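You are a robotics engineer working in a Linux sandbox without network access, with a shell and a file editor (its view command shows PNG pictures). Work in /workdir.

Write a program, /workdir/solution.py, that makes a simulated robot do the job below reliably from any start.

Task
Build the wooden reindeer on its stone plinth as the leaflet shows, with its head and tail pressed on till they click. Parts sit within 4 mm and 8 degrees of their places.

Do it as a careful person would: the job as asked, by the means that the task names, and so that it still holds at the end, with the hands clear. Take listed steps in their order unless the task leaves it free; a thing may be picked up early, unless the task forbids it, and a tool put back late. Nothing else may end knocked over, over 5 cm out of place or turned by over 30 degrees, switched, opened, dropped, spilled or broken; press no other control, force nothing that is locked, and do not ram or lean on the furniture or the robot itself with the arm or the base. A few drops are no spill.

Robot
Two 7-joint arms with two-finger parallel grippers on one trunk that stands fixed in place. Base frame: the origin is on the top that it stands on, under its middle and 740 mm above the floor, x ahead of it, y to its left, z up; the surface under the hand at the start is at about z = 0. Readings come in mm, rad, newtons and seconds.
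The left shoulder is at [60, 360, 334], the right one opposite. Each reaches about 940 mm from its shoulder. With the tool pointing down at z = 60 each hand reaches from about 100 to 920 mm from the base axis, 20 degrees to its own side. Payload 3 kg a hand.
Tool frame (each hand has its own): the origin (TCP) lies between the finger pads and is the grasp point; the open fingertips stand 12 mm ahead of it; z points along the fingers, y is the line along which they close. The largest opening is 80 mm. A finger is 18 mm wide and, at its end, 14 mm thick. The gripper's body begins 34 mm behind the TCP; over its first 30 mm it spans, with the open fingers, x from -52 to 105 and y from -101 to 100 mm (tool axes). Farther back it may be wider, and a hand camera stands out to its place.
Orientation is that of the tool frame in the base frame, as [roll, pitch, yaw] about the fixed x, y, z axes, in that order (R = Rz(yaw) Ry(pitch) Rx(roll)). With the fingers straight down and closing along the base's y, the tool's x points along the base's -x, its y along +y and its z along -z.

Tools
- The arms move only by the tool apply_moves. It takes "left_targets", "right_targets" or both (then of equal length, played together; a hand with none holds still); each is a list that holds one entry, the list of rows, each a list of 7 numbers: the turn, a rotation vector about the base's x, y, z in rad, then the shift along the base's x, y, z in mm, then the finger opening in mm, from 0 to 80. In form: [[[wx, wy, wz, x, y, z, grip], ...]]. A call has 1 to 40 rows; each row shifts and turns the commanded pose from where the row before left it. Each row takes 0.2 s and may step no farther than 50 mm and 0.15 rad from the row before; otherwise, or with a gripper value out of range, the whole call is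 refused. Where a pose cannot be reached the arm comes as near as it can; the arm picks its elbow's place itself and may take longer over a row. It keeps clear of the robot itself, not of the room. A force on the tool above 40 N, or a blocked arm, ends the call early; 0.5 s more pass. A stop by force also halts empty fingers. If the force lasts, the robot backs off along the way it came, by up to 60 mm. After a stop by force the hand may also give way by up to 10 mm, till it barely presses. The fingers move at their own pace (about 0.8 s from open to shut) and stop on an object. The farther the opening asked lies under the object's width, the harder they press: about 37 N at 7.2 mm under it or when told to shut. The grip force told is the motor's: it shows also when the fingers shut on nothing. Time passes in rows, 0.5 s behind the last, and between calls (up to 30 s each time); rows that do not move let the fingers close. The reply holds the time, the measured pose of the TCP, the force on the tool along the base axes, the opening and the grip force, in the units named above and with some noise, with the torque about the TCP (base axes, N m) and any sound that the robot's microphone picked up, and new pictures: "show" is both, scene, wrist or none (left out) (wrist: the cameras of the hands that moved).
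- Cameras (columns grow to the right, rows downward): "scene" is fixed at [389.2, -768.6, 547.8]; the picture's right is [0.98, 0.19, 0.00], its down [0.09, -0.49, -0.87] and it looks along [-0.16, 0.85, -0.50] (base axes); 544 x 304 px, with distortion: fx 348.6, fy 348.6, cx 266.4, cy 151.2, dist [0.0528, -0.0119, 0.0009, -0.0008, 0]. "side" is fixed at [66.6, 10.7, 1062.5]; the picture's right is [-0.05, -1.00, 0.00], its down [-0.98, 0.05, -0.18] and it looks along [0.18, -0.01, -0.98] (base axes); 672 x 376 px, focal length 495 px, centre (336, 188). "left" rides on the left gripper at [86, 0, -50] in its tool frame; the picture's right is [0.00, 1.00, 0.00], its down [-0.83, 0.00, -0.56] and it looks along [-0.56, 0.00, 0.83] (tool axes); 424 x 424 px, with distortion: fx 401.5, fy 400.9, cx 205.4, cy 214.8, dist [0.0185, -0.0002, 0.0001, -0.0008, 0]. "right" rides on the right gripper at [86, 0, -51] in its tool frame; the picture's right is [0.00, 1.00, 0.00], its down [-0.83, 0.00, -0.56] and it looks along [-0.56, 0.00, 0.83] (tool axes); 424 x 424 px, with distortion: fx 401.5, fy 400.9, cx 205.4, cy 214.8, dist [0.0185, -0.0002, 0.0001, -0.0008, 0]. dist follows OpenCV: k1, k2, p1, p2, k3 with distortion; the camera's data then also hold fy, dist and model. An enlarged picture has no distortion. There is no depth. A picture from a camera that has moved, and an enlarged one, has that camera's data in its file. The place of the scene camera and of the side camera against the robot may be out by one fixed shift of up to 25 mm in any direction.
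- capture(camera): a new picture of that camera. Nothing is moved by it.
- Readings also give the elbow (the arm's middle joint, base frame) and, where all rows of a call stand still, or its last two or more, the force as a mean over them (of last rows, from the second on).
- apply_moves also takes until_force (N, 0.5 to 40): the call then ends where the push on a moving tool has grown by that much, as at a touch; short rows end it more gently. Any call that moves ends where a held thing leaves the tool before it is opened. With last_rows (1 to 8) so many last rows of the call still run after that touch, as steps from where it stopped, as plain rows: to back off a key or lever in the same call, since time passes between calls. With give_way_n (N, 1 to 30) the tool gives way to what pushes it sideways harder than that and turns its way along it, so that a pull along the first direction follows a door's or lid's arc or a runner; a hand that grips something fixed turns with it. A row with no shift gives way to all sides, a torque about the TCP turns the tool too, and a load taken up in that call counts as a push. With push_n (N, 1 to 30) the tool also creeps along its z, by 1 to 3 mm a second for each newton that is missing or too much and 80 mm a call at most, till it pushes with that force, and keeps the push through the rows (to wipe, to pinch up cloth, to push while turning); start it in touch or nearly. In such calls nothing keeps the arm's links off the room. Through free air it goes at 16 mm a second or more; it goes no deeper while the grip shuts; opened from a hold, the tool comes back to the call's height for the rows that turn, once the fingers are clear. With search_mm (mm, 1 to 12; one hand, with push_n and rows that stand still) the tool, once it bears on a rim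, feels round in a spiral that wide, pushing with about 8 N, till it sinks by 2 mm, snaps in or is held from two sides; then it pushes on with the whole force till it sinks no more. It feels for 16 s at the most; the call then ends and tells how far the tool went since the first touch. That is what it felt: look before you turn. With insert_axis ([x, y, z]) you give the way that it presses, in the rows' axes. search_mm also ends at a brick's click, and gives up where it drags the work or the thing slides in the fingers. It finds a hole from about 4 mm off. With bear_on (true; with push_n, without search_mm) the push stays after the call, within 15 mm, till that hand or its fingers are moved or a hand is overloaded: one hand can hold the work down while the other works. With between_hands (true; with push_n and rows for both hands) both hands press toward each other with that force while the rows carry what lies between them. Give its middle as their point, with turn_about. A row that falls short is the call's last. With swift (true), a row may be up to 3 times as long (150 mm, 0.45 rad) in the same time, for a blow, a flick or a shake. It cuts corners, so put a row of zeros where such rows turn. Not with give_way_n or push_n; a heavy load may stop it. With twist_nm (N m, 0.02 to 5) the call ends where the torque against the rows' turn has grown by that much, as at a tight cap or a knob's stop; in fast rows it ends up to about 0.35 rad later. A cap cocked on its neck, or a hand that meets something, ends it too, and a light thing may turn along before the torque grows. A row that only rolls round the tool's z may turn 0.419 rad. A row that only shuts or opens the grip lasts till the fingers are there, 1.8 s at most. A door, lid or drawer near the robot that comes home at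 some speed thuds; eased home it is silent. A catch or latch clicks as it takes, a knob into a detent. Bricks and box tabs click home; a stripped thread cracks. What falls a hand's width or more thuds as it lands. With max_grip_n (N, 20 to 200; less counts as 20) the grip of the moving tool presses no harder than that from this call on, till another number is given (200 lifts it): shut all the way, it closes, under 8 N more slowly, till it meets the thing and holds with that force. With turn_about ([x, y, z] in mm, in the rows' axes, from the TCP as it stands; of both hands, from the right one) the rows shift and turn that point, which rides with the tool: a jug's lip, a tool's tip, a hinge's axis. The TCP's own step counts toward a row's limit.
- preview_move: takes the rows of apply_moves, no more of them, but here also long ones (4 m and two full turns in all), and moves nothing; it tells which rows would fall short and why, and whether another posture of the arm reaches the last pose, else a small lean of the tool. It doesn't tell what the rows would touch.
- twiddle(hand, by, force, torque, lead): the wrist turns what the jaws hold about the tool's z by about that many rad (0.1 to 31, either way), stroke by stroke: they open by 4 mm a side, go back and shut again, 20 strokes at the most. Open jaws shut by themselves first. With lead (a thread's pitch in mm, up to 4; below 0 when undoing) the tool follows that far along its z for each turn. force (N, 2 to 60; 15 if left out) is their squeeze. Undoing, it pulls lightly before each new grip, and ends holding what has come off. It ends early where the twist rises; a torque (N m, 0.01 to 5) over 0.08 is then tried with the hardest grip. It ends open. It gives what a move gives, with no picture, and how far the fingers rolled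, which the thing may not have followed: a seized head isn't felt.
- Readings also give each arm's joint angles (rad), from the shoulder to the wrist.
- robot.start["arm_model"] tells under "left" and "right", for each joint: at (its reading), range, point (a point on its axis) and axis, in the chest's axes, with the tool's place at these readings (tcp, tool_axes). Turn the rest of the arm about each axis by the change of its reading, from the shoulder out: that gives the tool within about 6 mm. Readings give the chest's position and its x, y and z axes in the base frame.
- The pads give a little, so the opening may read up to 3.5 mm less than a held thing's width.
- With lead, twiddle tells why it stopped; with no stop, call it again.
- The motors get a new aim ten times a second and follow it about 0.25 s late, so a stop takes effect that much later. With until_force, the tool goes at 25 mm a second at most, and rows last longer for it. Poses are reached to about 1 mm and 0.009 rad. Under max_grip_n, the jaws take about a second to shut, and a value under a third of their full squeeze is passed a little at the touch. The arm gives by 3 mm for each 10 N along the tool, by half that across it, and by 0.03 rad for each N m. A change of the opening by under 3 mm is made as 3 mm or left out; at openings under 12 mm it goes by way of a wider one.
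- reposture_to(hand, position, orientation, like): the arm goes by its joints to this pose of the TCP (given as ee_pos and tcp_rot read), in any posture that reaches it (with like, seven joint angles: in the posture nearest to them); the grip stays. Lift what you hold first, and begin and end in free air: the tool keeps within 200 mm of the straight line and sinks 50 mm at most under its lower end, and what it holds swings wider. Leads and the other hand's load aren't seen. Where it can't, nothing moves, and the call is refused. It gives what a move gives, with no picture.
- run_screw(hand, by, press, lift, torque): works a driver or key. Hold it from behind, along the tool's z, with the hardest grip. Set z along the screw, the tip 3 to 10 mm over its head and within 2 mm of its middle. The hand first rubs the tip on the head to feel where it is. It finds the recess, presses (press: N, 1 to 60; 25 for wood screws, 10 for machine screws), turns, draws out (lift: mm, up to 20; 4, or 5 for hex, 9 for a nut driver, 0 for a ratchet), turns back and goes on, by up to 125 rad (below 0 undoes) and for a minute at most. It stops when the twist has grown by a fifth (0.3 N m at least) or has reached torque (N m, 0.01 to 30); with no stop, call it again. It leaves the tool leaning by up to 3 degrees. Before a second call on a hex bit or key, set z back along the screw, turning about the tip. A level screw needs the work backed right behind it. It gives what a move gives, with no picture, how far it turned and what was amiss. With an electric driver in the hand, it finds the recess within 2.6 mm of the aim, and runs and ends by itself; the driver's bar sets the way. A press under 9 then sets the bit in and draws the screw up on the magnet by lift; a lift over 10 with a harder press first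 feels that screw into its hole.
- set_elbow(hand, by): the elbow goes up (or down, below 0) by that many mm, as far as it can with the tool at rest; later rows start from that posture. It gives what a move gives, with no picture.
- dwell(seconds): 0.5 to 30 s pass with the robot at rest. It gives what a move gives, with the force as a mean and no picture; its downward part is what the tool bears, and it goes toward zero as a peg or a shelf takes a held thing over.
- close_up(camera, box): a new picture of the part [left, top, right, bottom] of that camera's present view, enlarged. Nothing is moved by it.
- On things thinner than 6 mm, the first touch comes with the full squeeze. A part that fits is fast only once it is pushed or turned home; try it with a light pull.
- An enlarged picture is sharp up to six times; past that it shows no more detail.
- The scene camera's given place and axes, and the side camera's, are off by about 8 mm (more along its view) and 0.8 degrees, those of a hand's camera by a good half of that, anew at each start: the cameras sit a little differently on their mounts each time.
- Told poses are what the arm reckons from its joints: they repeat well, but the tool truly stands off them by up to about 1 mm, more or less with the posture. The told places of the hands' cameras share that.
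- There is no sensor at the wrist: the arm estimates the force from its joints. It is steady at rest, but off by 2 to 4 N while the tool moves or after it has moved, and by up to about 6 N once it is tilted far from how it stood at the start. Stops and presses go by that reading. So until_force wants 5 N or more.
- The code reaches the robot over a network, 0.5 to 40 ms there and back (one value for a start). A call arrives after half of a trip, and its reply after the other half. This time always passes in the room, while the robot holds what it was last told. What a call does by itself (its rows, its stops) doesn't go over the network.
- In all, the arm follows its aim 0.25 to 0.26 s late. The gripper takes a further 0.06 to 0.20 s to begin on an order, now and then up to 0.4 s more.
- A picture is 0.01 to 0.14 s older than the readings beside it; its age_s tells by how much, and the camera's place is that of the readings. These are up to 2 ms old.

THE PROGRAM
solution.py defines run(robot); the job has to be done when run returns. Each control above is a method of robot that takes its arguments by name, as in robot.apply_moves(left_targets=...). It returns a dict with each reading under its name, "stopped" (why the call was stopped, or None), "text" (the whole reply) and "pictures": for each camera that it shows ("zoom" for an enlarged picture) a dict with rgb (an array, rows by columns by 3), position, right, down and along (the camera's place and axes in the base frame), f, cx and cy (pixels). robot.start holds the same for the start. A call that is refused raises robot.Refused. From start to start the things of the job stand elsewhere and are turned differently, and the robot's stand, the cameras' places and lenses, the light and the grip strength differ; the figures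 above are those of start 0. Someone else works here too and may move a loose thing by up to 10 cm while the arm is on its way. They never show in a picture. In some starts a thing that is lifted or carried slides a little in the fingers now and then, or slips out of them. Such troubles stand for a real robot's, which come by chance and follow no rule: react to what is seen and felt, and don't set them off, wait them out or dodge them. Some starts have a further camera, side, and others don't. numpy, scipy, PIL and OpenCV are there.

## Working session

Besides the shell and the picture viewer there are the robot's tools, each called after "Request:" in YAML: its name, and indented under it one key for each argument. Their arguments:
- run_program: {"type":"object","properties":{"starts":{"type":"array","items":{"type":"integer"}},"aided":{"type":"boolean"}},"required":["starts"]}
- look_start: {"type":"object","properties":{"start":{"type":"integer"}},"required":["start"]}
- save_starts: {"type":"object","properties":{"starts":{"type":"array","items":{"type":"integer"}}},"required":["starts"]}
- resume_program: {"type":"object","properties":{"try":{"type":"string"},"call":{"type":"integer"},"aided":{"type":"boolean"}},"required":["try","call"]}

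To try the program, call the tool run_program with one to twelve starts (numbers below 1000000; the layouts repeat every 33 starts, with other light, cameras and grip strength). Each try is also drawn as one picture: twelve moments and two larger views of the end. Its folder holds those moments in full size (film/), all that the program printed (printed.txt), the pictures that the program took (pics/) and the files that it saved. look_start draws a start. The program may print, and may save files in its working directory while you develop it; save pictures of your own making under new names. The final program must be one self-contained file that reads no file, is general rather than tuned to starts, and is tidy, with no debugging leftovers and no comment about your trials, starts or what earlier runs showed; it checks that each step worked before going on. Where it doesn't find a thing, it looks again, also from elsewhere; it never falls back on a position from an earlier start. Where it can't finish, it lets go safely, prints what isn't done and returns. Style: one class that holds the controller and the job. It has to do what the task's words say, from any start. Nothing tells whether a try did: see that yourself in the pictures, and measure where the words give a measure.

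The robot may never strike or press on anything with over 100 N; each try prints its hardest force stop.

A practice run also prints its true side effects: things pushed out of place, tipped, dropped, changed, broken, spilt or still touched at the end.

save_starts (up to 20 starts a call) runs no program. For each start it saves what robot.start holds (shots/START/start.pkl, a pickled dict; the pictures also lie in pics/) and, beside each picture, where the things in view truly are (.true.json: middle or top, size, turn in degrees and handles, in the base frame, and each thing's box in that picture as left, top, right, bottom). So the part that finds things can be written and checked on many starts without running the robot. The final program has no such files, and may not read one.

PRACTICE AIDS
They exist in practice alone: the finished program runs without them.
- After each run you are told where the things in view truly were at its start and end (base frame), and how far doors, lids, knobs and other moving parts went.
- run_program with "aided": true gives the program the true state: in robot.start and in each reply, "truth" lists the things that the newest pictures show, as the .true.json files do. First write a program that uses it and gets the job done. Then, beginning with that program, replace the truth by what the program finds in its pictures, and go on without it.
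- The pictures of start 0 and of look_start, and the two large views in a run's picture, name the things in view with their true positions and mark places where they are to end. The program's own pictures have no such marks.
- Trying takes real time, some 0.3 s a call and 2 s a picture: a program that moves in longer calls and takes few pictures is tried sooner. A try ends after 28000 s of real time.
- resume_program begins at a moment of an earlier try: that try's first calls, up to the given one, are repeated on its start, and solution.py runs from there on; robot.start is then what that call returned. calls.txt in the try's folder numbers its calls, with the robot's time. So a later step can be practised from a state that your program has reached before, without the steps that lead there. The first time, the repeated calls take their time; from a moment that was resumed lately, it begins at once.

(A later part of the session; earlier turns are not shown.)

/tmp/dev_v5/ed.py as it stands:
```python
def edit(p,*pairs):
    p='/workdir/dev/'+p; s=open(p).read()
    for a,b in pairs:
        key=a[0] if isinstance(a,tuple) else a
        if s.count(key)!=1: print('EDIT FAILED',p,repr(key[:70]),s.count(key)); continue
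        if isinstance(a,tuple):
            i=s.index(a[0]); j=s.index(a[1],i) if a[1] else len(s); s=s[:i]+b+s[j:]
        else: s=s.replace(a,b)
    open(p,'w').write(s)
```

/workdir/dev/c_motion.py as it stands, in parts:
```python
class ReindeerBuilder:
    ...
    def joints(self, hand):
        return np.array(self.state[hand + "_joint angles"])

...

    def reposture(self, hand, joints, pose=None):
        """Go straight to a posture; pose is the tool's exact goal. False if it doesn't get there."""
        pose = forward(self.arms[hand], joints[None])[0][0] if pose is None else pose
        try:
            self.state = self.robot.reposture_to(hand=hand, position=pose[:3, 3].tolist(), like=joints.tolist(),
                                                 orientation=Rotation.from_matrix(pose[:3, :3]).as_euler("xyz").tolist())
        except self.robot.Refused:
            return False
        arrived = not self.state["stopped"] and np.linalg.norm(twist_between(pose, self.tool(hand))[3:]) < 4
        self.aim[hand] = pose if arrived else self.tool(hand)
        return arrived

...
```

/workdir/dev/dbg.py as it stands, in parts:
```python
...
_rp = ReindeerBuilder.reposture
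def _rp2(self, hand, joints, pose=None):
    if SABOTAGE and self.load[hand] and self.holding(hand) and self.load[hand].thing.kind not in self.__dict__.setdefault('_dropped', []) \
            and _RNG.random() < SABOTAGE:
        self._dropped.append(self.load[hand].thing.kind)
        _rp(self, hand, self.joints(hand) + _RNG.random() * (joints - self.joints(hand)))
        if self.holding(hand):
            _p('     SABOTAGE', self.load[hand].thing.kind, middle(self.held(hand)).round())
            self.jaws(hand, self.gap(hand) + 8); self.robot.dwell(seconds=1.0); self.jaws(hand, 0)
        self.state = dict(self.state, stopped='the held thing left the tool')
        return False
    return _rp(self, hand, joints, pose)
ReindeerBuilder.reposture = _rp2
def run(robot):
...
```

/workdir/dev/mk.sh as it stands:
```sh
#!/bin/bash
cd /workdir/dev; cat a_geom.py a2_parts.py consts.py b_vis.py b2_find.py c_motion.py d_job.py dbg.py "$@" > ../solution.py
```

Request:
resume_program:
  try: "020_start215"
  call: 429

```text
start 215: the program ran to its end; ended at 759 s after 28 calls; force stops 0; side effects: deer tail is still touched; picture: runs/021_start215/film.png
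truly, at the start (base frame, mm): stone plinth middle [365.0, -40.0, 11.0], turned -14.0 degrees; leg pair middle [250.0, 185.0, 53.0], turned -90.0 degrees; leg pair middle [128.0, 201.0, 8.0], turned -56.0 degrees; reindeer body middle [427.0, 185.0, 60.0], turned -161.0 degrees; red collar middle [158.0, -235.0, 6.0], turned -157.0 degrees; antler middle [371.0, -221.0, 44.0], turned -96.0 degrees; antler middle [365.0, -281.0, 44.0], turned -96.0 degrees; reindeer head middle [263.0, -297.0, 34.0], turned -96.0 degrees; white tail middle [322.0, -489.0, 8.0], turned -160.0 degrees; reindeer leaflet middle [615.0, 225.0, 133.0], turned -90.0 degrees; second reindeer parts board middle [348.0, -304.0, 13.0], turned -96.0 degrees
truly, at the end (base frame, mm): stone plinth middle [365.0, -40.0, 11.0], turned -14.0 degrees; leg pair middle [326.0, -31.0, 57.0], turned 166.0 degrees; leg pair middle [404.0, -50.0, 57.0], turned 166.0 degrees; reindeer body middle [365.0, -41.0, 134.0], turned 167.0 degrees; red collar middle [323.0, -31.0, 138.0], turned -102.0 degrees; antler middle [320.0, -59.0, 223.0], turned 167.0 degrees; antler middle [332.0, -5.0, 223.0], turned -13.0 degrees; reindeer head middle [307.0, -27.0, 181.0], turned 167.0 degrees; white tail middle [349.0, -502.0, 138.0], turned -103.0 degrees; second reindeer parts board middle [349.0, -302.0, 13.0], turned -96.0 degrees
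[-1.48  0.03  0.67  2.65 -2.46 -0.38 -1.77]
frac 1 False [-1.48  0.03  0.67  2.65 -2.46 -0.38 -1.77]
frac 0.75 False [-1.48  0.03  0.67  2.65 -2.46 -0.38 -1.77]
frac 0.5 True [-1.3   0.04  0.67  2.6  -1.86 -0.06 -1.87]
step 0.25 True [-1.33  0.02  0.6   2.65 -2.04 -0.22 -1.95]
step 0.5 True [-1.23  0.04  0.61  2.59 -1.86 -0.06 -1.87]
step 0.75 True [-1.17  0.04  0.63  2.57 -1.57  0.11 -1.91]
step 1 True [-1.11  0.04  0.68  2.55 -1.26  0.27 -1.98]
back False [-1.11  0.04  0.68  2.55 -1.26  0.27 -1.98]
only 0 False [-1.11  0.04  0.68  2.55 -1.26  0.27 -1.98]
only 1 False [-1.11  0.04  0.68  2.55 -1.26  0.27 -1.98]
only 2 False [-1.11  0.04  0.68  2.55 -1.26  0.27 -1.98]
only 3 False [-1.11  0.04  0.68  2.55 -1.26  0.27 -1.98]
only 4 True [-1.31  0.03  0.5   2.64 -1.28 -0.39 -1.74]
  back True
only 5 True [-1.34  0.03  0.53  2.64 -2.47  0.26 -1.76]
  back True
only 6 True [-1.32  0.03  0.51  2.65 -2.45 -0.39 -1.99]
  back True
all but 0 False [-1.31  0.03  0.49  2.65 -2.43 -0.38 -1.81]
all but 1 False [-1.31  0.03  0.49  2.65 -2.43 -0.38 -1.81]
all but 2 False [-1.31  0.03  0.49  2.65 -2.43 -0.38 -1.81]
all but 3 False [-1.31  0.03  0.49  2.65 -2.43 -0.38 -1.81]
all but 4 True [-1.05  0.04  0.61  2.55 -2.47  0.27 -1.97]
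  back True
all but 5 True [-1.04  0.04  0.6   2.55 -1.24 -0.38 -1.99]
  back True
all but 6 False [-1.36  0.03  0.56  2.64 -2.46 -0.38 -1.77]
again False
```

```bash
cd /workdir; . dev/env.sh; cp -r dev /tmp/dev_v6; cd dev; python - <<'E'
from ed import edit
edit('c_motion.py',
('''    def reposture(self, hand, joints, pose=None):
        """Go straight to a posture; pose is the tool's exact goal. False if it doesn't get there."""
''','''    def reposture(self, hand, joints, pose=None, splits=3):
        """Go straight to a posture, by halves if the arm refuses; pose is the tool's exact goal. False if it fails."""
'''),
('''        except self.robot.Refused:
            return False
        arrived''','''        except self.robot.Refused:
            return (splits > 0 and self.reposture(hand, (self.joints(hand) + joints) / 2, None, splits - 1)
                    and self.reposture(hand, joints, pose, splits - 1))
        arrived'''))
edit('dbg.py',('def _rp2(self, hand, joints, pose=None):','def _rp2(self, hand, joints, pose=None, splits=3):'),('    return _rp(self, hand, joints, pose)\n','    return _rp(self, hand, joints, pose, splits)\n'))
E
cat b_vis.py
```

```text
# ---------------------------------------------------------------- pictures

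def make_view(picture, hand):
    """An enlarged picture with its told camera pose, as brightness and two colour differences."""
    u, _, v = np.linalg.svd(np.array([picture["right"], picture["down"], picture["along"]]).T)
    red, green, blue = picture["rgb"].astype(np.float32).transpose(2, 0, 1)
    colours = np.dstack([(red + green + blue) / 3, red - green, (red + green) / 2 - blue])
    told = frame(picture["position"], u @ v)
    return Record(hand=hand, told=told, pose=told, rgb=picture["rgb"], colours=cv2.GaussianBlur(colours, (0, 0), 0.8),
                  f=picture["f"], centre=np.array([picture["cx"], picture["cy"]]), blinds=[])


def project(view, points):
    local = (points - view.pose[:3, 3]) @ view.pose[:3, :3]
    return view.f * local[..., :2] / np.maximum(local[..., 2:], 1) + view.centre


def unproject(view, pixel, height):
    """Where a pixel's ray meets a level plane."""
    ray = view.pose[:3, :3] @ np.r_[(pixel - view.centre) / view.f, 1]
    return view.pose[:3, 3] + ray * (height - view.pose[2, 3]) / ray[2]


def sample(image, pixels):
    pixels = pixels.astype(np.float32)
    return cv2.remap(image, pixels[..., 0], pixels[..., 1], cv2.INTER_LINEAR, borderMode=cv2.BORDER_REPLICATE)


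def outline(view, model, pose, others=()):
    """The contour samples of a thing that a view shows, with their outward normals in the picture."""
    eye = view.pose[:3, 3]
    facing = (model.faces * (carry(inverse(pose), eye) - model.points)[:, None]).sum(2)
    index = np.flatnonzero(facing[:, 0] * facing[:, 1] < 0)
    points = carry(pose, model.points[index])
    pixels = project(view, points)
    keep = ((pixels > 4) & (pixels < np.array(view.colours.shape[1::-1]) - 5)).all(1)
    for blind, at, margin in [(model, pose, -0.2), *others, *view.blinds]:
        keep[keep] = ~hidden(points[keep], eye, blind, at, margin)
    index, points, pixels = index[keep], points[keep], pixels[keep]
    across = np.cross(model.tangents[index] @ pose[:3, :3].T, unit(points - eye))
    foreshortening = np.linalg.norm(across, axis=1)
    across *= np.sign((across * (model.faces[index].sum(1) @ pose[:3, :3].T)).sum(1))[:, None]
    flat = (across @ view.pose[:3, :3])[:, :2]
    depth = (points - eye) @ view.pose[:3, 2]
    return Record(points=points, pixels=pixels, normals=unit(flat), tones=model.tones[index], scale=view.f / depth,
                  across=across / np.maximum(np.linalg.norm(flat, axis=1), 1e-9)[:, None],
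                  weights=np.minimum(model.lengths[index] * foreshortening, 2.0))


def find_edges(view, line, reach):
    """Along each contour normal: where the picture has edges (mm outward), and how clear they are."""
    steps = np.arange(-reach - 2, reach + 3)
    tangents = line.normals[:, ::-1] * [-1, 1]
    rays = line.pixels[:, None] + steps[:, None] * line.normals[:, None]
    profile = sum(sample(view.colours, rays + k * tangents[:, None]) for k in (-2, 0, 2)) / 3
    change = profile[:, 2:] - profile[:, :-2]
    level = profile[:, 1:-1, :1] + 12
    change[..., 1:] -= change[..., :1] * profile[:, 1:-1, 1:] / level
    slope = np.linalg.norm(change * [1, 2.5, 2.0], axis=2)
    before, peak, after = slope[:, :-2], slope[:, 1:-1], slope[:, 2:]
    is_peak = (peak >= before) & (peak > after)
    offsets = steps[2:-2] + 0.5 * (before - after) / np.minimum(before - 2 * peak + after, -1e-9) * is_peak
    contrast = is_peak * peak / level[:, 1:-1, 0]
    clarity = contrast ** 2 / (contrast ** 2 + 0.08 ** 2) * np.sqrt(contrast / contrast.max(1, keepdims=True).clip(1e-6))
    return offsets / line.scale[:, None], clarity


def match(view, line):
    """The share of a contour that lies on clear edges."""
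    if line.weights.sum() < 8:
        return 0.0
    offsets, clarity = find_edges(view, line, 4)
    width = np.hypot(0.35, 0.7 / line.scale)[:, None]
    return float((clarity * np.exp(-0.5 * (offsets / width) ** 2)).max(1) @ line.weights / line.weights.sum())


def leeway(things, joined):
    """The covariance of things' twists: each one's own slack, and the sway that joined things share with the first."""
    blocks = [np.kron(np.eye(2), thing.slack_axes) * thing.slack for thing in things]
    blocks += [np.diag(PLAY) * (1 if k else 0.1) for k in range(len(joined))]
    shared = np.zeros((len(blocks), 6, 6))
    for lever, thing in zip(shared[len(things):], joined):
        lever += np.eye(6)
        lever[3:, :3] = np.cross(np.eye(3), carry(thing.pose, thing.pivot) - joined[0].pose[:3, 3]).T
    root = np.hstack([block_diag(*blocks), shared.reshape(-1, 6) * SWAY])
    return root @ root.T


def fit(views, things, widths, joined=(), mounts=None):
    """Move things, and each view a little, till the models' contours lie on the pictures' edges.

    A thing's slack (radians and mm about its pivot, in its slack_axes) holds it to where it was expected.
    Joined things move mostly as one. With mounts (a correction of each hand camera's place) those are fitted too.
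    """
    hands = list(mounts or ())
    stiffness = np.linalg.inv(block_diag(
        leeway(things, joined), np.diag(np.array(VIEW_SLACK * len(views) + MOUNT_SLACK * len(hands), float) ** 2)))
    things = [*things, *joined]
    view_at, mount_at = 6 * len(things), 6 * (len(things) + len(views))
    expected = [thing.pose for thing in things]
    state = np.zeros(len(stiffness))
    for k, hand in enumerate(hands):
        state[mount_at + 6 * k:mount_at + 6 * k + 6] = twist_between(np.eye(4), mounts[hand])
    rest = [view.pose for view in views]
    for width in widths:
        rows, found, weights, blur = [], [], [], []
        for j, view in enumerate(views):
            for i, thing in enumerate(things):
                line = outline(view, thing.model, thing.pose, [(o.model, o.pose, -0.2) for o in things if o is not thing])
                if len(line.points) < 4:
                    continue
                spread = np.hypot(width, 0.7 / line.scale)
                offsets, clarity = find_edges(view, line, int(np.ceil(2.6 * (spread * line.scale).mean())))
                row = np.zeros((len(offsets), len(state)))
                row[:, 6 * i:6 * i + 6] = np.hstack(
                    [np.cross(line.points - carry(thing.pose, thing.pivot), line.across), line.across])
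                camera = -np.hstack([np.cross(line.points - view.pose[:3, 3], line.across) @ view.pose[:3, :3],
                                     line.across @ view.pose[:3, :3]])
                row[:, view_at + 6 * j:view_at + 6 * j + 6] = camera
                if hands:
                    k = mount_at + 6 * hands.index(view.hand)
                    row[:, k:k + 6] = camera
                rows.append(row)
                found.append((offsets, clarity))
                weights.append(line.weights / np.hypot(0.7, 1 / line.scale) ** 2)
                blur.append(spread[:, None])
        step = np.zeros(len(state))
        for _ in range(6 if rows else 0):
            normal, pull = stiffness.copy(), -stiffness @ state
            for row, (offsets, clarity), weight, spread in zip(rows, found, weights, blur):
                belief = clarity * np.exp(-0.5 * ((offsets - (row @ step)[:, None]) / spread) ** 2)
                total = belief.sum(1) + 1e-12
                trusted = row.T * (weight * total / (total + 0.15))
                normal += trusted @ row
                pull += trusted @ ((belief * offsets).sum(1) / total)
            step = np.linalg.solve(normal, pull)
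        state += step
        for i, thing in enumerate(things):
            thing.pose = nudged(expected[i], state[6 * i:6 * i + 6], carry(expected[i], thing.pivot))
        for k, hand in enumerate(hands):
            mounts[hand] = nudged(np.eye(4), state[mount_at + 6 * k:mount_at + 6 * k + 6], np.zeros(3))
        for j, view in enumerate(views):
            base = view.told @ mounts[view.hand] if hands else rest[j]
            view.pose = base @ nudged(np.eye(4), state[view_at + 6 * j:view_at + 6 * j + 6], np.zeros(3))
```

```bash
cd /workdir; cat dev/b2_find.py
```

```text
# ---------------------------------------------------------------- finding things

def make_thing(kind, pose, slack=LOOSE):
    model = MODELS[kind]
    return Record(kind=kind, model=model, pose=pose, pivot=model.centre, slack_axes=np.eye(3), slack=slack)


def fitted(views, thing, widths, joined=(), others=()):
    """A copy of a thing fitted to views, with its match from 0 to 1 and fitted copies of the joined things."""
    thing, views = copy.copy(thing), [copy.copy(view) for view in views]
    thing.joined = [copy.copy(other) for other in joined]
    fit(views, [thing], widths, thing.joined)
    thing.match = agreement(views, thing, [*thing.joined, *others])
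    return thing


def best_fit(views, starts, joined):
    """The best fit of a thing from several starts (the likeliest first), to views brought in line with joined things."""
    views, joined = [copy.copy(view) for view in views], [copy.copy(other) for other in joined]
    for view in views:
        view.blinds = view.blinds + [(starts[0].model, starts[0].pose, 2.0)]
    fit(views, [], (3, 2, 1.2, 0.7), joined)
    for view in views:
        view.blinds.pop()
    tries = [fitted(views, start, (2.5, 1.4, 0.7), others=joined) for start in starts]
    best = max(tries, key=lambda thing: thing.match + 0.03 * (thing is tries[0]))
    return fitted(views, best, (0.9, 0.6, 0.4), joined)


def moved(thing, twist):
    """A copy of a thing, turned about its pivot and shifted, along its slack axes."""
    thing = copy.copy(thing)
    thing.pose = nudged(thing.pose, np.kron(np.eye(2), thing.slack_axes) @ twist, carry(thing.pose, thing.pivot))
    return thing


def on_seat(kind, seat):
    """The ways in which a part may sit on a seat: home, leaning a little, or partway in."""
    thing = make_thing(kind, seat, SEATED)
    thing.pivot, thing.slack_axes = np.zeros(3), seat[:3, :3]
    leans = [(0.07 * x, 0.07 * y, 0, 0, 0, 0) for x, y in ((0, 0), (-1, 0), (1, 0), (0, -1), (0, 1))]
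    return [moved(thing, twist) for twist in leans + [(0, 0, 0, 0, 0, z) for z in range(3, PARTS[kind].depth + 3, 3)]]


def shows(view, point, border=20):
    pixel = project(view, point)
    return bool(((pixel > border) & (pixel < np.array(view.rgb.shape[1::-1]) - border)).all())


def middle(thing):
    return carry(thing.pose, thing.model.centre)


def spacing(a, b):
    """How far apart two things' middles are, seen from above."""
    return np.linalg.norm((middle(a) - middle(b))[:2])


def lowest(thing):
    return carry(thing.pose, thing.model.corners)[:, 2].min()


def fallen(thing):
    """A part as it is expected after it has been let go: on the table below."""
    return make_thing(thing.kind, shifted(thing.pose, min(0, BOARD_TOP / 2 - lowest(thing)) * Z))


def refined(views, thing):
    """A found part's pose fitted finely; one that lies about is taken to rest on the surface next below it."""
    thing = fitted(views, make_thing(thing.kind, thing.pose), (1.5, 1, 0.6, 0.4))
    drop = min(lowest(thing) - np.array([*FLOORS, PLINTH_TOP]), key=lambda height: abs(height - 1))
    if abs(drop) < 4 and angle(thing.pose[:3, 2], Z) > 10:
        thing = fitted(views, make_thing(thing.kind, shifted(thing.pose, -drop * Z), RESTING), (1.5, 1, 0.6, 0.4))
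    return thing.pose


def without(things, thing):
    return [other for other in things if other is not thing]


def grid(centre, half, cell, height):
    """A level square of cells; its columns run along x and its rows along y."""
    count = np.round(2 * np.broadcast_to(half, 2) / cell).astype(int)
    return Record(low=np.array(centre[:2]) - cell * (count - 1) / 2, size=tuple(count.tolist()), cell=cell, height=height)


def cast(view, points, plan):
    """The cells of a grid that points cover in a view."""
    eye = view.pose[:3, 3]
    scale = (eye[2] - plan.height) / np.maximum(eye[2] - points[..., 2:], 10)
    return (eye[:2] + (points[..., :2] - eye[:2]) * scale - plan.low) / plan.cell


def fill(image, cells, value=1):
    cv2.fillConvexPoly(image, cv2.convexHull((cells * 8).astype(np.int32)), value, shift=3)


def flatten(view, plan):
    """A view laid flat on a grid: the logarithms of its colours, and which cells it shows."""
    lens = np.array([[view.f, 0, view.centre[0]], [0, view.f, view.centre[1]], [0, 0, 1]])
    eye = view.pose[:3, 3]
    warp = lens @ view.pose[:3, :3].T @ np.array([plan.cell * X, plan.cell * Y, np.r_[plan.low, plan.height] - eye]).T
    clear = np.ones(view.rgb.shape[:2], np.uint8)
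    for model, pose, _ in view.blinds:
        for piece in model.solids:
            points = carry(pose, piece.points)
            if ((points - eye) @ view.pose[:3, 2]).min() > 5:
                fill(clear, project(view, points), 0)
    blur = max(0.6, 0.5 * plan.cell * view.f * abs(view.pose[2, 2]) / (eye[2] - plan.height))
    logs = np.log(cv2.GaussianBlur(view.rgb.astype(np.float32), (0, 0), blur) + 4)
    flags = cv2.WARP_INVERSE_MAP | cv2.INTER_LINEAR
    return (cv2.warpPerspective(logs, warp, plan.size, flags=flags, borderMode=cv2.BORDER_REPLICATE),
            cv2.warpPerspective(cv2.erode(clear, np.ones((13, 13))), warp, plan.size, flags=flags) > 0)


def tint(logs):
    """Red over green, and green over blue."""
    return logs[..., :2] - logs[..., 1:]


def ramp(value, low, high):
    return np.clip((value - low) / (high - low), 0, 1).astype(np.float32)


def table_tint(views):
    """The tint that one camera gives the table, whose green fills most of its views."""
    flat = [flatten(view, grid((330, 0), (280, 600), 5, 0)) for view in views]
    tints = np.vstack([tint(logs)[seen] for logs, seen in flat])
    blush = tints @ BLUSH
    return np.median(tints[blush < np.percentile(blush, 12) + 0.04], 0)


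def usual(image, span):
    """The median of an image's values (0 to 2.5) round each cell."""
    return cv2.medianBlur(np.clip(image * 100, 0, 255).astype(np.uint8), int(span / 2) * 2 + 1) / 100


def tone_map(logs, tone, table, cell):
    """How much each cell looks like a material, from 0 to 1, judged against the table's tint and the cells nearby."""
    colour = tint(logs) - table
    warmth, blush = colour.sum(2), colour @ BLUSH
    green = ramp(blush, 0.085, 0.045)
    if tone == "stone":
        return (1 - green) * ramp(warmth, 0.45, 0.12)
    if tone == "board":
        return (1 - green) * ramp(warmth, -0.05, 0.15)
    if tone == "open":
        return np.maximum(green, ramp(warmth, 0.12, 0.2))
    if tone == "table":
        return green
    if tone == "red":
        return ramp(blush, 0.32, 0.48)
    warmer = warmth - np.clip(usual(warmth + 0.27 * green, 110 / cell), 0.17, 0.45)
    if tone == "wood":
        return ramp(warmer, 0.05, 0.17) * ramp(blush, 0.48, 0.32)
    blue = logs[..., 2] - 3.05
    return ramp(blue - usual(blue, 44 / cell), 0.04, 0.26) * ramp(warmer, 0.05, -0.05) * ramp(blush, 0.02, 0.07)


def pattern(inside, free, cell):
    """A template that gives the mean inside a silhouette less the mean round it; free cells don't count."""
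    reach = 2 * int(round(max(4 / cell, 2))) + 1
    ring = (cv2.dilate(inside, cv2.getStructuringElement(cv2.MORPH_ELLIPSE, (reach, reach))) > inside) & ~free
    return (inside / max(inside.sum(), 1) - ring / max(ring.sum(), 1)).astype(np.float32)


def mosaic(views, plan, tone, tints):
    """The mean of a material's map over views (a half where none shows a cell), its highest value, and what is shown."""
    flat = [flatten(view, plan) for view in views]
    maps = np.array([tone_map(logs, tone, tints[view.hand], plan.cell) * seen for view, (logs, seen) in zip(views, flat)])
    count = sum(seen for _, seen in flat)
    return ((maps.sum(0) + 0.05) / (count + 0.1)).astype(np.float32), maps.max(0), count > 0


def find_slab(image, plan, kind, yaws=range(0, 180, 3)):
    """The best place of a thing's footprint in a mosaic: its score and pose. That place is wiped out."""
    model, best = MODELS[kind], (-2, None)
    count = int(np.linalg.norm(model.corners[:, :2], axis=1).max() / plan.cell) + 6
    for yaw in yaws:
        inside = np.zeros((2 * count + 1,) * 2, np.uint8)
        fill(inside, (model.corners @ turn(Z, yaw).T)[:, :2] / plan.cell + count)
        scores = cv2.filter2D(image, -1, pattern(inside, inside > 0, plan.cell), borderType=cv2.BORDER_REPLICATE)
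        _, score, _, cell = cv2.minMaxLoc(scores)
        if score > best[0]:
            best = score, frame([*(plan.low + np.array(cell) * plan.cell), plan.height], turn(Z, yaw))
    fill(image, (carry(best[1], model.corners)[:, :2] - plan.low) / plan.cell, 0.3)
    return best


def find_plinth(views, tints):
    """The plinth, as the best of a few stone-coloured patches, or None."""
    plan = grid((370, 0), (380, 700), 4, PLINTH_TOP)
    image, found = mosaic(views, plan, "stone", tints)[0], []
    for _ in range(4):
        score, pose = find_slab(image, plan, "plinth")
        thing = make_thing("plinth", pose, LOOSE)
        rated = [fitted([view], thing, (6, 4, 2.5, 1.5, 1)).match for view in views if shows(view, middle(thing))]
        found.append((score + max(rated, default=0), thing))
    score, thing = max(found, key=lambda pair: pair[0])
    return thing if score > 0.9 else None


def find_boards(views, tints):
    """The two boards that the parts come on, as far as they are seen."""
    plan = grid((370, 0), (380, 750), 4, BOARD_TOP)
    image = mosaic(views, plan, "board", tints)[0]
    found = [find_slab(image, plan, "board") for _ in range(2)]
    return [max((fitted(views, make_thing("board", pose @ frame(axes=turn(Z, yaw)), LEVEL), (5, 3, 2, 1)) for yaw in (0, 90)),
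                key=lambda board: board.match) for score, pose in found if score > 0.45]


def find_room(views, tints):
    """Where the table's free top ends ahead, to the left and to the right, and the pose of the leaflet."""
    plan = grid((400, 0), (500, 900), 4, 0)
    green = cv2.morphologyEx((mosaic(views, plan, "table", tints)[1] > 0.5).astype(np.uint8), cv2.MORPH_OPEN, np.ones((5, 5)))
    xs, ys = (plan.low[k] + plan.cell * np.flatnonzero(green.sum(k) > 12) for k in (0, 1))
    closed = 1 - mosaic(views, plan, "open", tints)[1]
    rows, columns = np.indices(closed.shape) * plan.cell + plan.low[::-1, None, None]
    closed[(columns < 300) | (columns > xs[-1]) | (rows > ys[-1]) | (rows < ys[0])] = 0.45
    return Record(far=xs[-1], left=ys[-1], right=ys[0], sheet=find_slab(closed, plan, "sheet", range(-6, 7, 2))[1])


def resting(model, rests):
    """The poses in which a part stands, sticks or lies on the plane z = 0, with its middle over the origin."""
    poses = []
    for down, sunk, yaws in rests:
        for axes in turn(Z, np.array(yaws)) @ swing(down, -Z):
            poses.append(frame([*-(axes @ model.centre)[:2], -(model.corners @ axes[2]).min() - sunk], axes))
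    return np.array(poses)


def hunt(views, kind, centre, reach, tints, floors, rests):
    """Poses near a place in which a part's silhouette fits the colours of views, best first, with their scores."""
    model, tone = MODELS[kind], PARTS[kind].tone
    cell = float(np.clip(model.radius / 30, 0.8, 1.8))
    poses = np.vstack([frame([*centre[:2], floor]) @ resting(model, rests) for floor in floors])
    height = carry(poses, model.centre)[:, 2].mean()
    pieces = [(s.tone == tone, carry(poses, s.points)) for s in model.solids if not s.paint]
    steps, total, weight = int(reach / cell), 0, 0
    for view in views:
        eye = view.pose[:3, 3]
        half = model.radius * 1.3 * np.linalg.norm(eye - [*centre[:2], height]) / (eye[2] - height) + 10
        small = grid(centre, half, cell, height)
        large = grid(centre, (small.size[0] / 2 + steps) * cell, cell, height)
        logs, seen = flatten(view, large)
        share = cv2.resize(seen.astype(np.float32), (5, 5), interpolation=cv2.INTER_AREA)[1:4, 1:4].mean()
        if share < 0.6:
            continue
        image = np.where(seen, tone_map(logs, tone, tints[view.hand], cell), np.float32(0.3))
        cells, scores = [(main, cast(view, points, small)) for main, points in pieces], []
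        for k in range(len(poses)):
            labels = np.zeros(small.size, np.uint8)
            for main, points in sorted(cells, key=lambda piece: piece[0]):
                fill(labels, points[k], 1 + main)
            scores.append(cv2.matchTemplate(image, pattern(labels >> 1, labels > 0, cell), cv2.TM_CCORR))
        total, weight = total + share ** 3 * np.array(scores), weight + share ** 3
    if not weight:
        return []
    scores = total.reshape(len(poses), -1) / weight
    shifts = (np.array(np.unravel_index(scores.argmax(1), total.shape[1:]))[::-1].T - steps) * cell
    poses = frame(np.c_[shifts, np.zeros(len(poses))]) @ poses
    return [(scores[k].max(), poses[k]) for k in np.argsort(-scores.max(1))]


def spots(views, tone, tints, height):
    """Places where views show a patch of a material's colour and of a part's size, largest first."""
    found = []
    for view in views:
        plan = grid(unproject(view, view.centre, height), 360, 1.5, height)
        logs, seen = flatten(view, plan)
        mask = (tone_map(logs, tone, tints[view.hand], plan.cell) > 0.55) & seen
        _, _, stats, centres = cv2.connectedComponentsWithStats(mask.astype(np.uint8))
        found += [(area, plan.low + centre * plan.cell) for area, centre in zip(stats[1:, 4] * plan.cell ** 2, centres[1:])
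                  if 90 < area < 12000]
    places = []
    for _, place in sorted(found, key=lambda spot: -spot[0]):
        if all(np.linalg.norm(place - other) > 24 for other in places):
            places.append(place)
    return places


def agreement(views, thing, others=()):
    """How well a thing's contour lies on edges in those views that show it, from 0 to 1."""
    lines = [outline(view, thing.model, thing.pose, [(o.model, o.pose, -0.2) for o in others]) for view in views]
    lengths = np.array([line.weights.sum() for line in lines])
    return float(lengths @ [match(view, line) for view, line in zip(views, lines)] / (lengths.sum() + 15))


def identify(views, kind, centre, reach, tints, others, tries, floors, rests=None):
    """The part of a kind that fits views best near a place, with a score from 0 to 1; or None."""
    tried, best = [], None
    for score, pose in hunt(views, kind, centre, reach, tints, floors, rests or PARTS[kind].rests):
        if len(tried) == tries or score < 0.22:
            break
        thing = make_thing(kind, pose)
        if any(apart(thing, other) < 0.2 * thing.model.radius for other in tried):
            continue
        tried.append(thing)
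        thing = fitted([view for view in views if shows(view, middle(thing), 0)], thing, (2.5, 1.5, 0.9, 0.6), others=others)
        thing.score = 0.7 * thing.match + 0.3 * score
        if best is None or thing.score > best.score:
            best = thing
    return best


def recognise(views, thing, tints, others):
    """A part as close views show it near where it is expected, or None. The hunt is widened till it fits well."""
    floors = FLOORS if lowest(thing) < 50 else lowest(thing) + np.array([0, 12])
    best, least = None, 0.52
    for share, rests, tries in ((0, None, 6), (0.5, None, 16), (0.17, TUMBLED, 24)):
        found = identify(views, thing.kind, middle(thing), 18 + share * thing.model.radius, tints, others, tries, floors, rests)
        if found and found.score > least and not any(overlap(found, other) for other in others):
            best, least = found, found.score + 0.02
        if least > 0.72:
            break
    return best


def apart(a, b):
    """How far two poses of a part differ, in mm at the part's worst corner, given its symmetries."""
    corners = a.model.corners[::8]
    return np.linalg.norm(carry(a.pose @ PARTS[a.kind].twins, corners) - carry(b.pose, corners), axis=2).max(1).min()


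def overlap(a, b):
    """Whether two things fill much the same place; a thing that only lies on the plinth doesn't."""
    skin = -2 if "plinth" in (a.kind, b.kind) else 2
    return any((distance(carry(p.pose, p.model.skin)[:, None], 0.0, boxes_of(q)) < skin).mean() > 0.3 for p, q in ((a, b), (b, a)))


# ---------------------------------------------------------------- grasps

@functools.lru_cache(None)
def grasps(kind):
    """Ways to hold a part: tool poses in its frame by direction and by offset of the pads, their widths and costs."""
    own = boxes_of(make_thing(kind, np.eye(4)))
    offsets = np.array([(x, 0, z) for z in (0, 2, -2.5, -4.8, -6.5, -8.2) for x in (0, -3, 3, -6, 6)], float)
    poses, widths, costs = [], [], []
    for point, axis, width, play, cost in PARTS[kind].holds:
        axes = (swing(Y, axis) @ turn(Y, ROUND)[:, None] @ turn(Z, [0, 180])).reshape(-1, 3, 3)
        tools = frame(point, axes)[:, None] @ frame(offsets - 3 * Z)
        flat = tools.reshape(-1, 4, 4)
        room = np.minimum.reduce([palm_room(flat, own) - 4, finger_room(flat, width + 2, own)]
                                 + [finger_room(backed(flat, back), width + 10, own) - 1 for back in (0, 8, 16, 26)])
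        poses.append(tools)
        widths += [width] * len(tools)
        costs.append(np.where(room.reshape(len(tools), -1) > 0, cost + (offsets ** 2).sum(1) / play ** 2, np.inf))
    return np.vstack(poses), np.array(widths), np.vstack(costs)


def crowding(tools, widths, obstacles, margin, rise):
    """The cost of grasps for lack of room, on the way in and as the hand rises. The fingers open by a margin a side."""
    costs = np.full(len(tools), np.inf)
    free = finger_room(tools, widths + 2 * margin, obstacles, 1) > 0.9
    tools, widths = tools[free], widths[free]
    fingers = np.minimum.reduce([finger_room(backed(tools, back), widths + 2 * margin, obstacles, 5) for back in (0, 12, 28)]
                                + [finger_room(shifted(tools, up * Z), widths, obstacles, 5) for up in (0, rise / 6)])
    palm = np.minimum.reduce([palm_room(backed(tools, APPROACH), obstacles, 20)]
                             + [palm_room(shifted(tools, up * Z), obstacles, 20) for up in {0, rise / 3, rise}])
    costs[free] = np.where((fingers > 0.9) & (palm > 2.5), 0.5 * (1 - fingers / 5) ** 2 + 1.5 * (1 - palm / 20) ** 3, np.inf)
    return costs


def grasp_costs(kind, poses, obstacles, margin, slant):
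    """The cost of each grasp on a part at each of these poses, by direction, offset and pose.

    A tool that slants by that many degrees costs 1.
    """
    holds, widths, own = grasps(kind)
    costs = np.full(own.shape + (len(poses),), np.inf)
    tools = poses @ holds[:, None, 0]
    slants = angle(tools[..., :3, 2], -Z)
    way, pose = np.nonzero((slants < 92) & np.isfinite(own).any(1)[:, None])
    hopeful = palm_room(tools[way, pose], obstacles, 0) > -8
    k, offset = np.nonzero(np.isfinite(own[way]) & hopeful[:, None])
    way, pose = way[k], pose[k]
    costs[way, offset, pose] = (slants[way, pose] / slant) ** 2 + crowding(
        poses[pose] @ holds[way, offset], widths[way], obstacles, margin, LIFT + 10)
    return costs


def pinches(thing, axes):
    """Places where a tool with these axes could pinch a part just as it lies: tool poses, widths and costs.

    A pinch is good where the pads meet the part on opposite spots, and its surface there is square to them.
    """
    centre, cell = frame(middle(thing), axes), 1.5
    back = inverse(thing.pose) @ centre
    corners = carry(inverse(back), thing.model.corners)
    xs, zs = (np.arange(corners[:, k].min() - 9, corners[:, k].max() + 9, cell) for k in (0, 2))
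    cells = np.stack(np.broadcast_arrays(xs[:, None], 0, zs), -1)
    enter, leave = chords(thing.model, carry(back, cells.reshape(-1, 3)), back[:3, 1])
    sides = np.where(enter < leave, [-enter, leave], -99).max(2).reshape(2, len(xs), len(zs))
    heart, core, pad, rim = (maximum_filter(sides, (1, size, size)) for size in (7, 11, 13, 15))
    widths, way_in = pad.sum(0), np.maximum.accumulate(rim, axis=2)
    costs = ((widths - maximum_filter(sides.sum(0), 11)) / 3) ** 2 + ((way_in - core).max(0) / 1.1) ** 2 \
        + np.minimum((pad - heart).max(0) / 2, 1.5) + (cells ** 2).sum(2) / 25 ** 2
    good = (widths > 3) & (widths < 73) & (costs < 7) & (np.arange(len(xs)) % 2 == 0)[:, None]
    tools = centre @ frame(cells[good] + np.outer((pad[1] - pad[0])[good] / 2, Y) - 3 * Z)
    return tools, widths[good], np.where(palm_room(tools, boxes_of(thing), 3) > 2, costs[good], np.inf)


def layings(kind, holds):
    """For each hold on a part and each slant of the tool: how high over the table to let go, and the cost.

    That is low where the part has hardly any way to fall, and comes to rest on a handy side.
    """
    part, downs = PARTS[kind], turn(Y, -SLANTS) @ Z
    hand = np.maximum((finger_points(0) @ downs.T).max(0) + 1, (PALM_BALLS[:, :3] @ downs.T + PALM_BALLS[:, 3:]).max(0) + 4)
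    depth = (carry(inverse(holds), MODELS[kind].corners) @ downs.T).max(1)
    sides = np.array(part.lays) @ part.twins[:, :3, :3]
    tilts = angle((downs @ holds[:, :3, :3].transpose(0, 2, 1))[:, :, None, None], sides).min(2)
    rest = ((tilts / 22) ** 2 + 4 * np.arange(len(part.lays))).min(2)
    return np.maximum(depth, hand), np.minimum(rest, 12) + (np.maximum(0, hand - depth) / 5) ** 2 + (SLANTS / 50) ** 2


def downward(yaws, slants):
    """The axes of a downward tool with a level closing axis, by yaw and slant."""
    return turn(Z, yaws)[:, None] @ turn(Y, 180 + np.array(slants))


def pegged(thing):
    """Whether a part stands with its pegs in a board."""
    return angle(thing.pose[:3, 2], Z) < 10 and lowest(thing) < BOARD_TOP - 5 < thing.pose[2, 3]


def course(tools, rises):
    """For each grasp, the tool's poses: drawn back, at the part, and risen with it."""
    return np.stack([backed(tools, APPROACH), tools, shifted(tools, np.outer(rises, Z))], 1)


def upright_twin(thing):
    """A round part's pose, spun about its axis so that its y is level."""
    axis = thing.pose[:3, 2]
    if len(PARTS[thing.kind].twins) < len(SPUN) or angle(axis * np.sign(axis[2]), Z) < 3:
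        return thing.pose
    level = unit(np.cross(Z, axis))
    return frame(thing.pose[:3, 3], np.column_stack([np.cross(level, axis), level, axis]))
```

```bash
cd /workdir; . dev/env.sh; cat > dev/mkfinal.py <<'E'
import re,sys
parts=[open('/workdir/dev/'+f).read().strip('\n') for f in 'a_geom.py a2_parts.py consts.py b_vis.py b2_find.py c_motion.py'.split()]
text='\n\n\n'.join(parts)+'\n\n'+open('/workdir/dev/d_job.py').read().strip('\n')+'\n'
open(sys.argv[1],'w').write(text)
E
python dev/mkfinal.py /tmp/final.py; wc /tmp/final.py; awk 'length>130' /tmp/final.py | wc -l; awk 'length>120' /tmp/final.py | wc -l; python -m pyflakes /tmp/final.py 2>&1 | head; python - <<'E'
import re,ast
src=open('/tmp/final.py').read(); t=ast.parse(src)
names=[n.name for n in ast.walk(t) if isinstance(n,(ast.FunctionDef,))]+[x.id for n in t.body if isinstance(n,ast.Assign) for tg in n.targets for x in ast.walk(tg) if isinstance(x,ast.Name)]
for n in names:
    if len(re.findall(r'\b'+n+r'\b',src))<2: print('unused',n)
for f in ast.walk(t):
    if isinstance(f,ast.FunctionDef):
        used={x.id for x in ast.walk(f) if isinstance(x,ast.Name) and isinstance(x.ctx,ast.Load)}
        for a in f.args.args:
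            if a.arg not in used: print('unused arg',f.name,a.arg)
        for x in ast.walk(f):
            if isinstance(x,ast.Name) and isinstance(x.ctx,ast.Store) and x.id not in used and x.id!='_': print('unused var',f.name,x.id)
E
ls shots | tr '\n' ' '
```

```text
  2118  14084 114638 /tmp/final.py
8
65
python3.13: No module named pyflakes
unused __init__
unused arg blinds self
unused arg parent self
0 1 10 11 12 13 14 15 16 17 18 19 2 20 21 22 23 24 25 26 27 28 29 3 30 31 32 4 5 6 7 8 9 
```

```bash
cd /workdir; . dev/env.sh; awk 'length>126 {print FILENAME": "FNR": "$0}' dev/a_geom.py dev/a2_parts.py dev/consts.py dev/b_vis.py dev/b2_find.py dev/c_motion.py dev/d_job.py; grep -n "\.blinds(\|\.parent(" dev/*.py | grep -v "^dev/d_job" | head; ls shots/0 shots/0/pics; rm -f /tmp/m.png; python - <<'E'
import cv2,json,glob,numpy as np
ims=[]
for s in (0,5,11,17,23,29):
    f=glob.glob(f'/workdir/shots/{s}/pics/*scene.png')[0]
    ims.append(cv2.imread(f))
cv2.imwrite('/tmp/m.png',np.vstack([np.hstack(ims[:3]),np.hstack(ims[3:])]))
E
```

```text
dev/a2_parts.py: 145:             step = (jacobian @ np.linalg.solve(jacobian.transpose(0, 2, 1) @ jacobian + 2e-3 * np.eye(6), error[..., None]))[..., 0]
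dev/consts.py: 67: SLIPS = [(0, tilt, 0, x, 0, z) for tilt in (0, -0.12, 0.12, -0.35, 0.35, -0.6, 0.6) for x in (0, -5, 5) for z in (0, -5, 5, 10, 15)]
dev/b2_find.py: 313:         found = identify(views, thing.kind, middle(thing), 18 + share * thing.model.radius, tints, others, tries, floors, rests)
dev/b2_find.py: 330:     return any((distance(carry(p.pose, p.model.skin)[:, None], 0.0, boxes_of(q)) < skin).mean() > 0.3 for p, q in ((a, b), (b, a)))
dev/c_motion.py: 53:         if self.state["stopped"] or np.linalg.norm(self.force(hand)) < 5 < np.linalg.norm(twist_between(goal, self.tool(hand))[3:]):
dev/c_motion.py: 114:         return np.minimum.reduce([distance(centres[:, links], radii[links] + 6, obstacles), own.min((1, 2)), bent.min((1, 2))])
dev/c_motion.py: 139:                 cost[live] = np.maximum(cost[live], (((joints[live, k] - REST_POSTURE) * [.4, .6, .6, .2, .45, .3, .15]) ** 2).sum(1)
dev/c_motion.py: 194:             mixed = self.random.dirichlet([0.6] * 3, 50) @ np.vstack([ends, PARKED]) + self.random.normal(size=(50, 7)) * spread
dev/c_motion.py: 218:         path = self.route(hand, joints, obstacles, (22, 22, ABOVE_PARTS), 4) or self.route(hand, joints, obstacles, (14, 14, 0), 7)
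dev/c_motion.py: 282:                 clash = np.maximum(0, -self.room_for(hand, way.reshape(-1, 7), obstacles)[:, :2].min(1)).reshape(6, -1).mean(0)
dev/d_job.py: 281:                       give=8, lift=LIFT * Z, start=starts[i], pick_joints=pick_joints[k, way, i], final=j < len(ends) - len(rests),
dev/d_job.py: 331:         """Go to a pose, and make up for what the arm falls short of it at a point (in the tool frame). False if it stays off."""
dev/d_job.py: 531:         return bool(match and self.align(hand, plan, 2) and self.measure(hand, self.both_views(hand, plan), FIRM, match - 0.14)
dev/d_job.py: 599:         costs = (angle(tools[:, :3, 2], -Z) / 12) ** 2 + 8 / np.maximum(room, 1) + np.linalg.norm(lead - 7 * unit(stroke), axis=1) / 4
dev/d_job.py: 618:         """Draw a part that the fingers can't get round toward free room, with the fingertips on its top. False if they can't."""
shots/0:
pics
start.pkl

shots/0/pics:
000_left.json
000_left.png
000_left.true.json
000_right.json
000_right.png
000_right.true.json
000_scene.json
000_scene.png
000_scene.true.json
000_side.json
000_side.png
000_side.true.json
```

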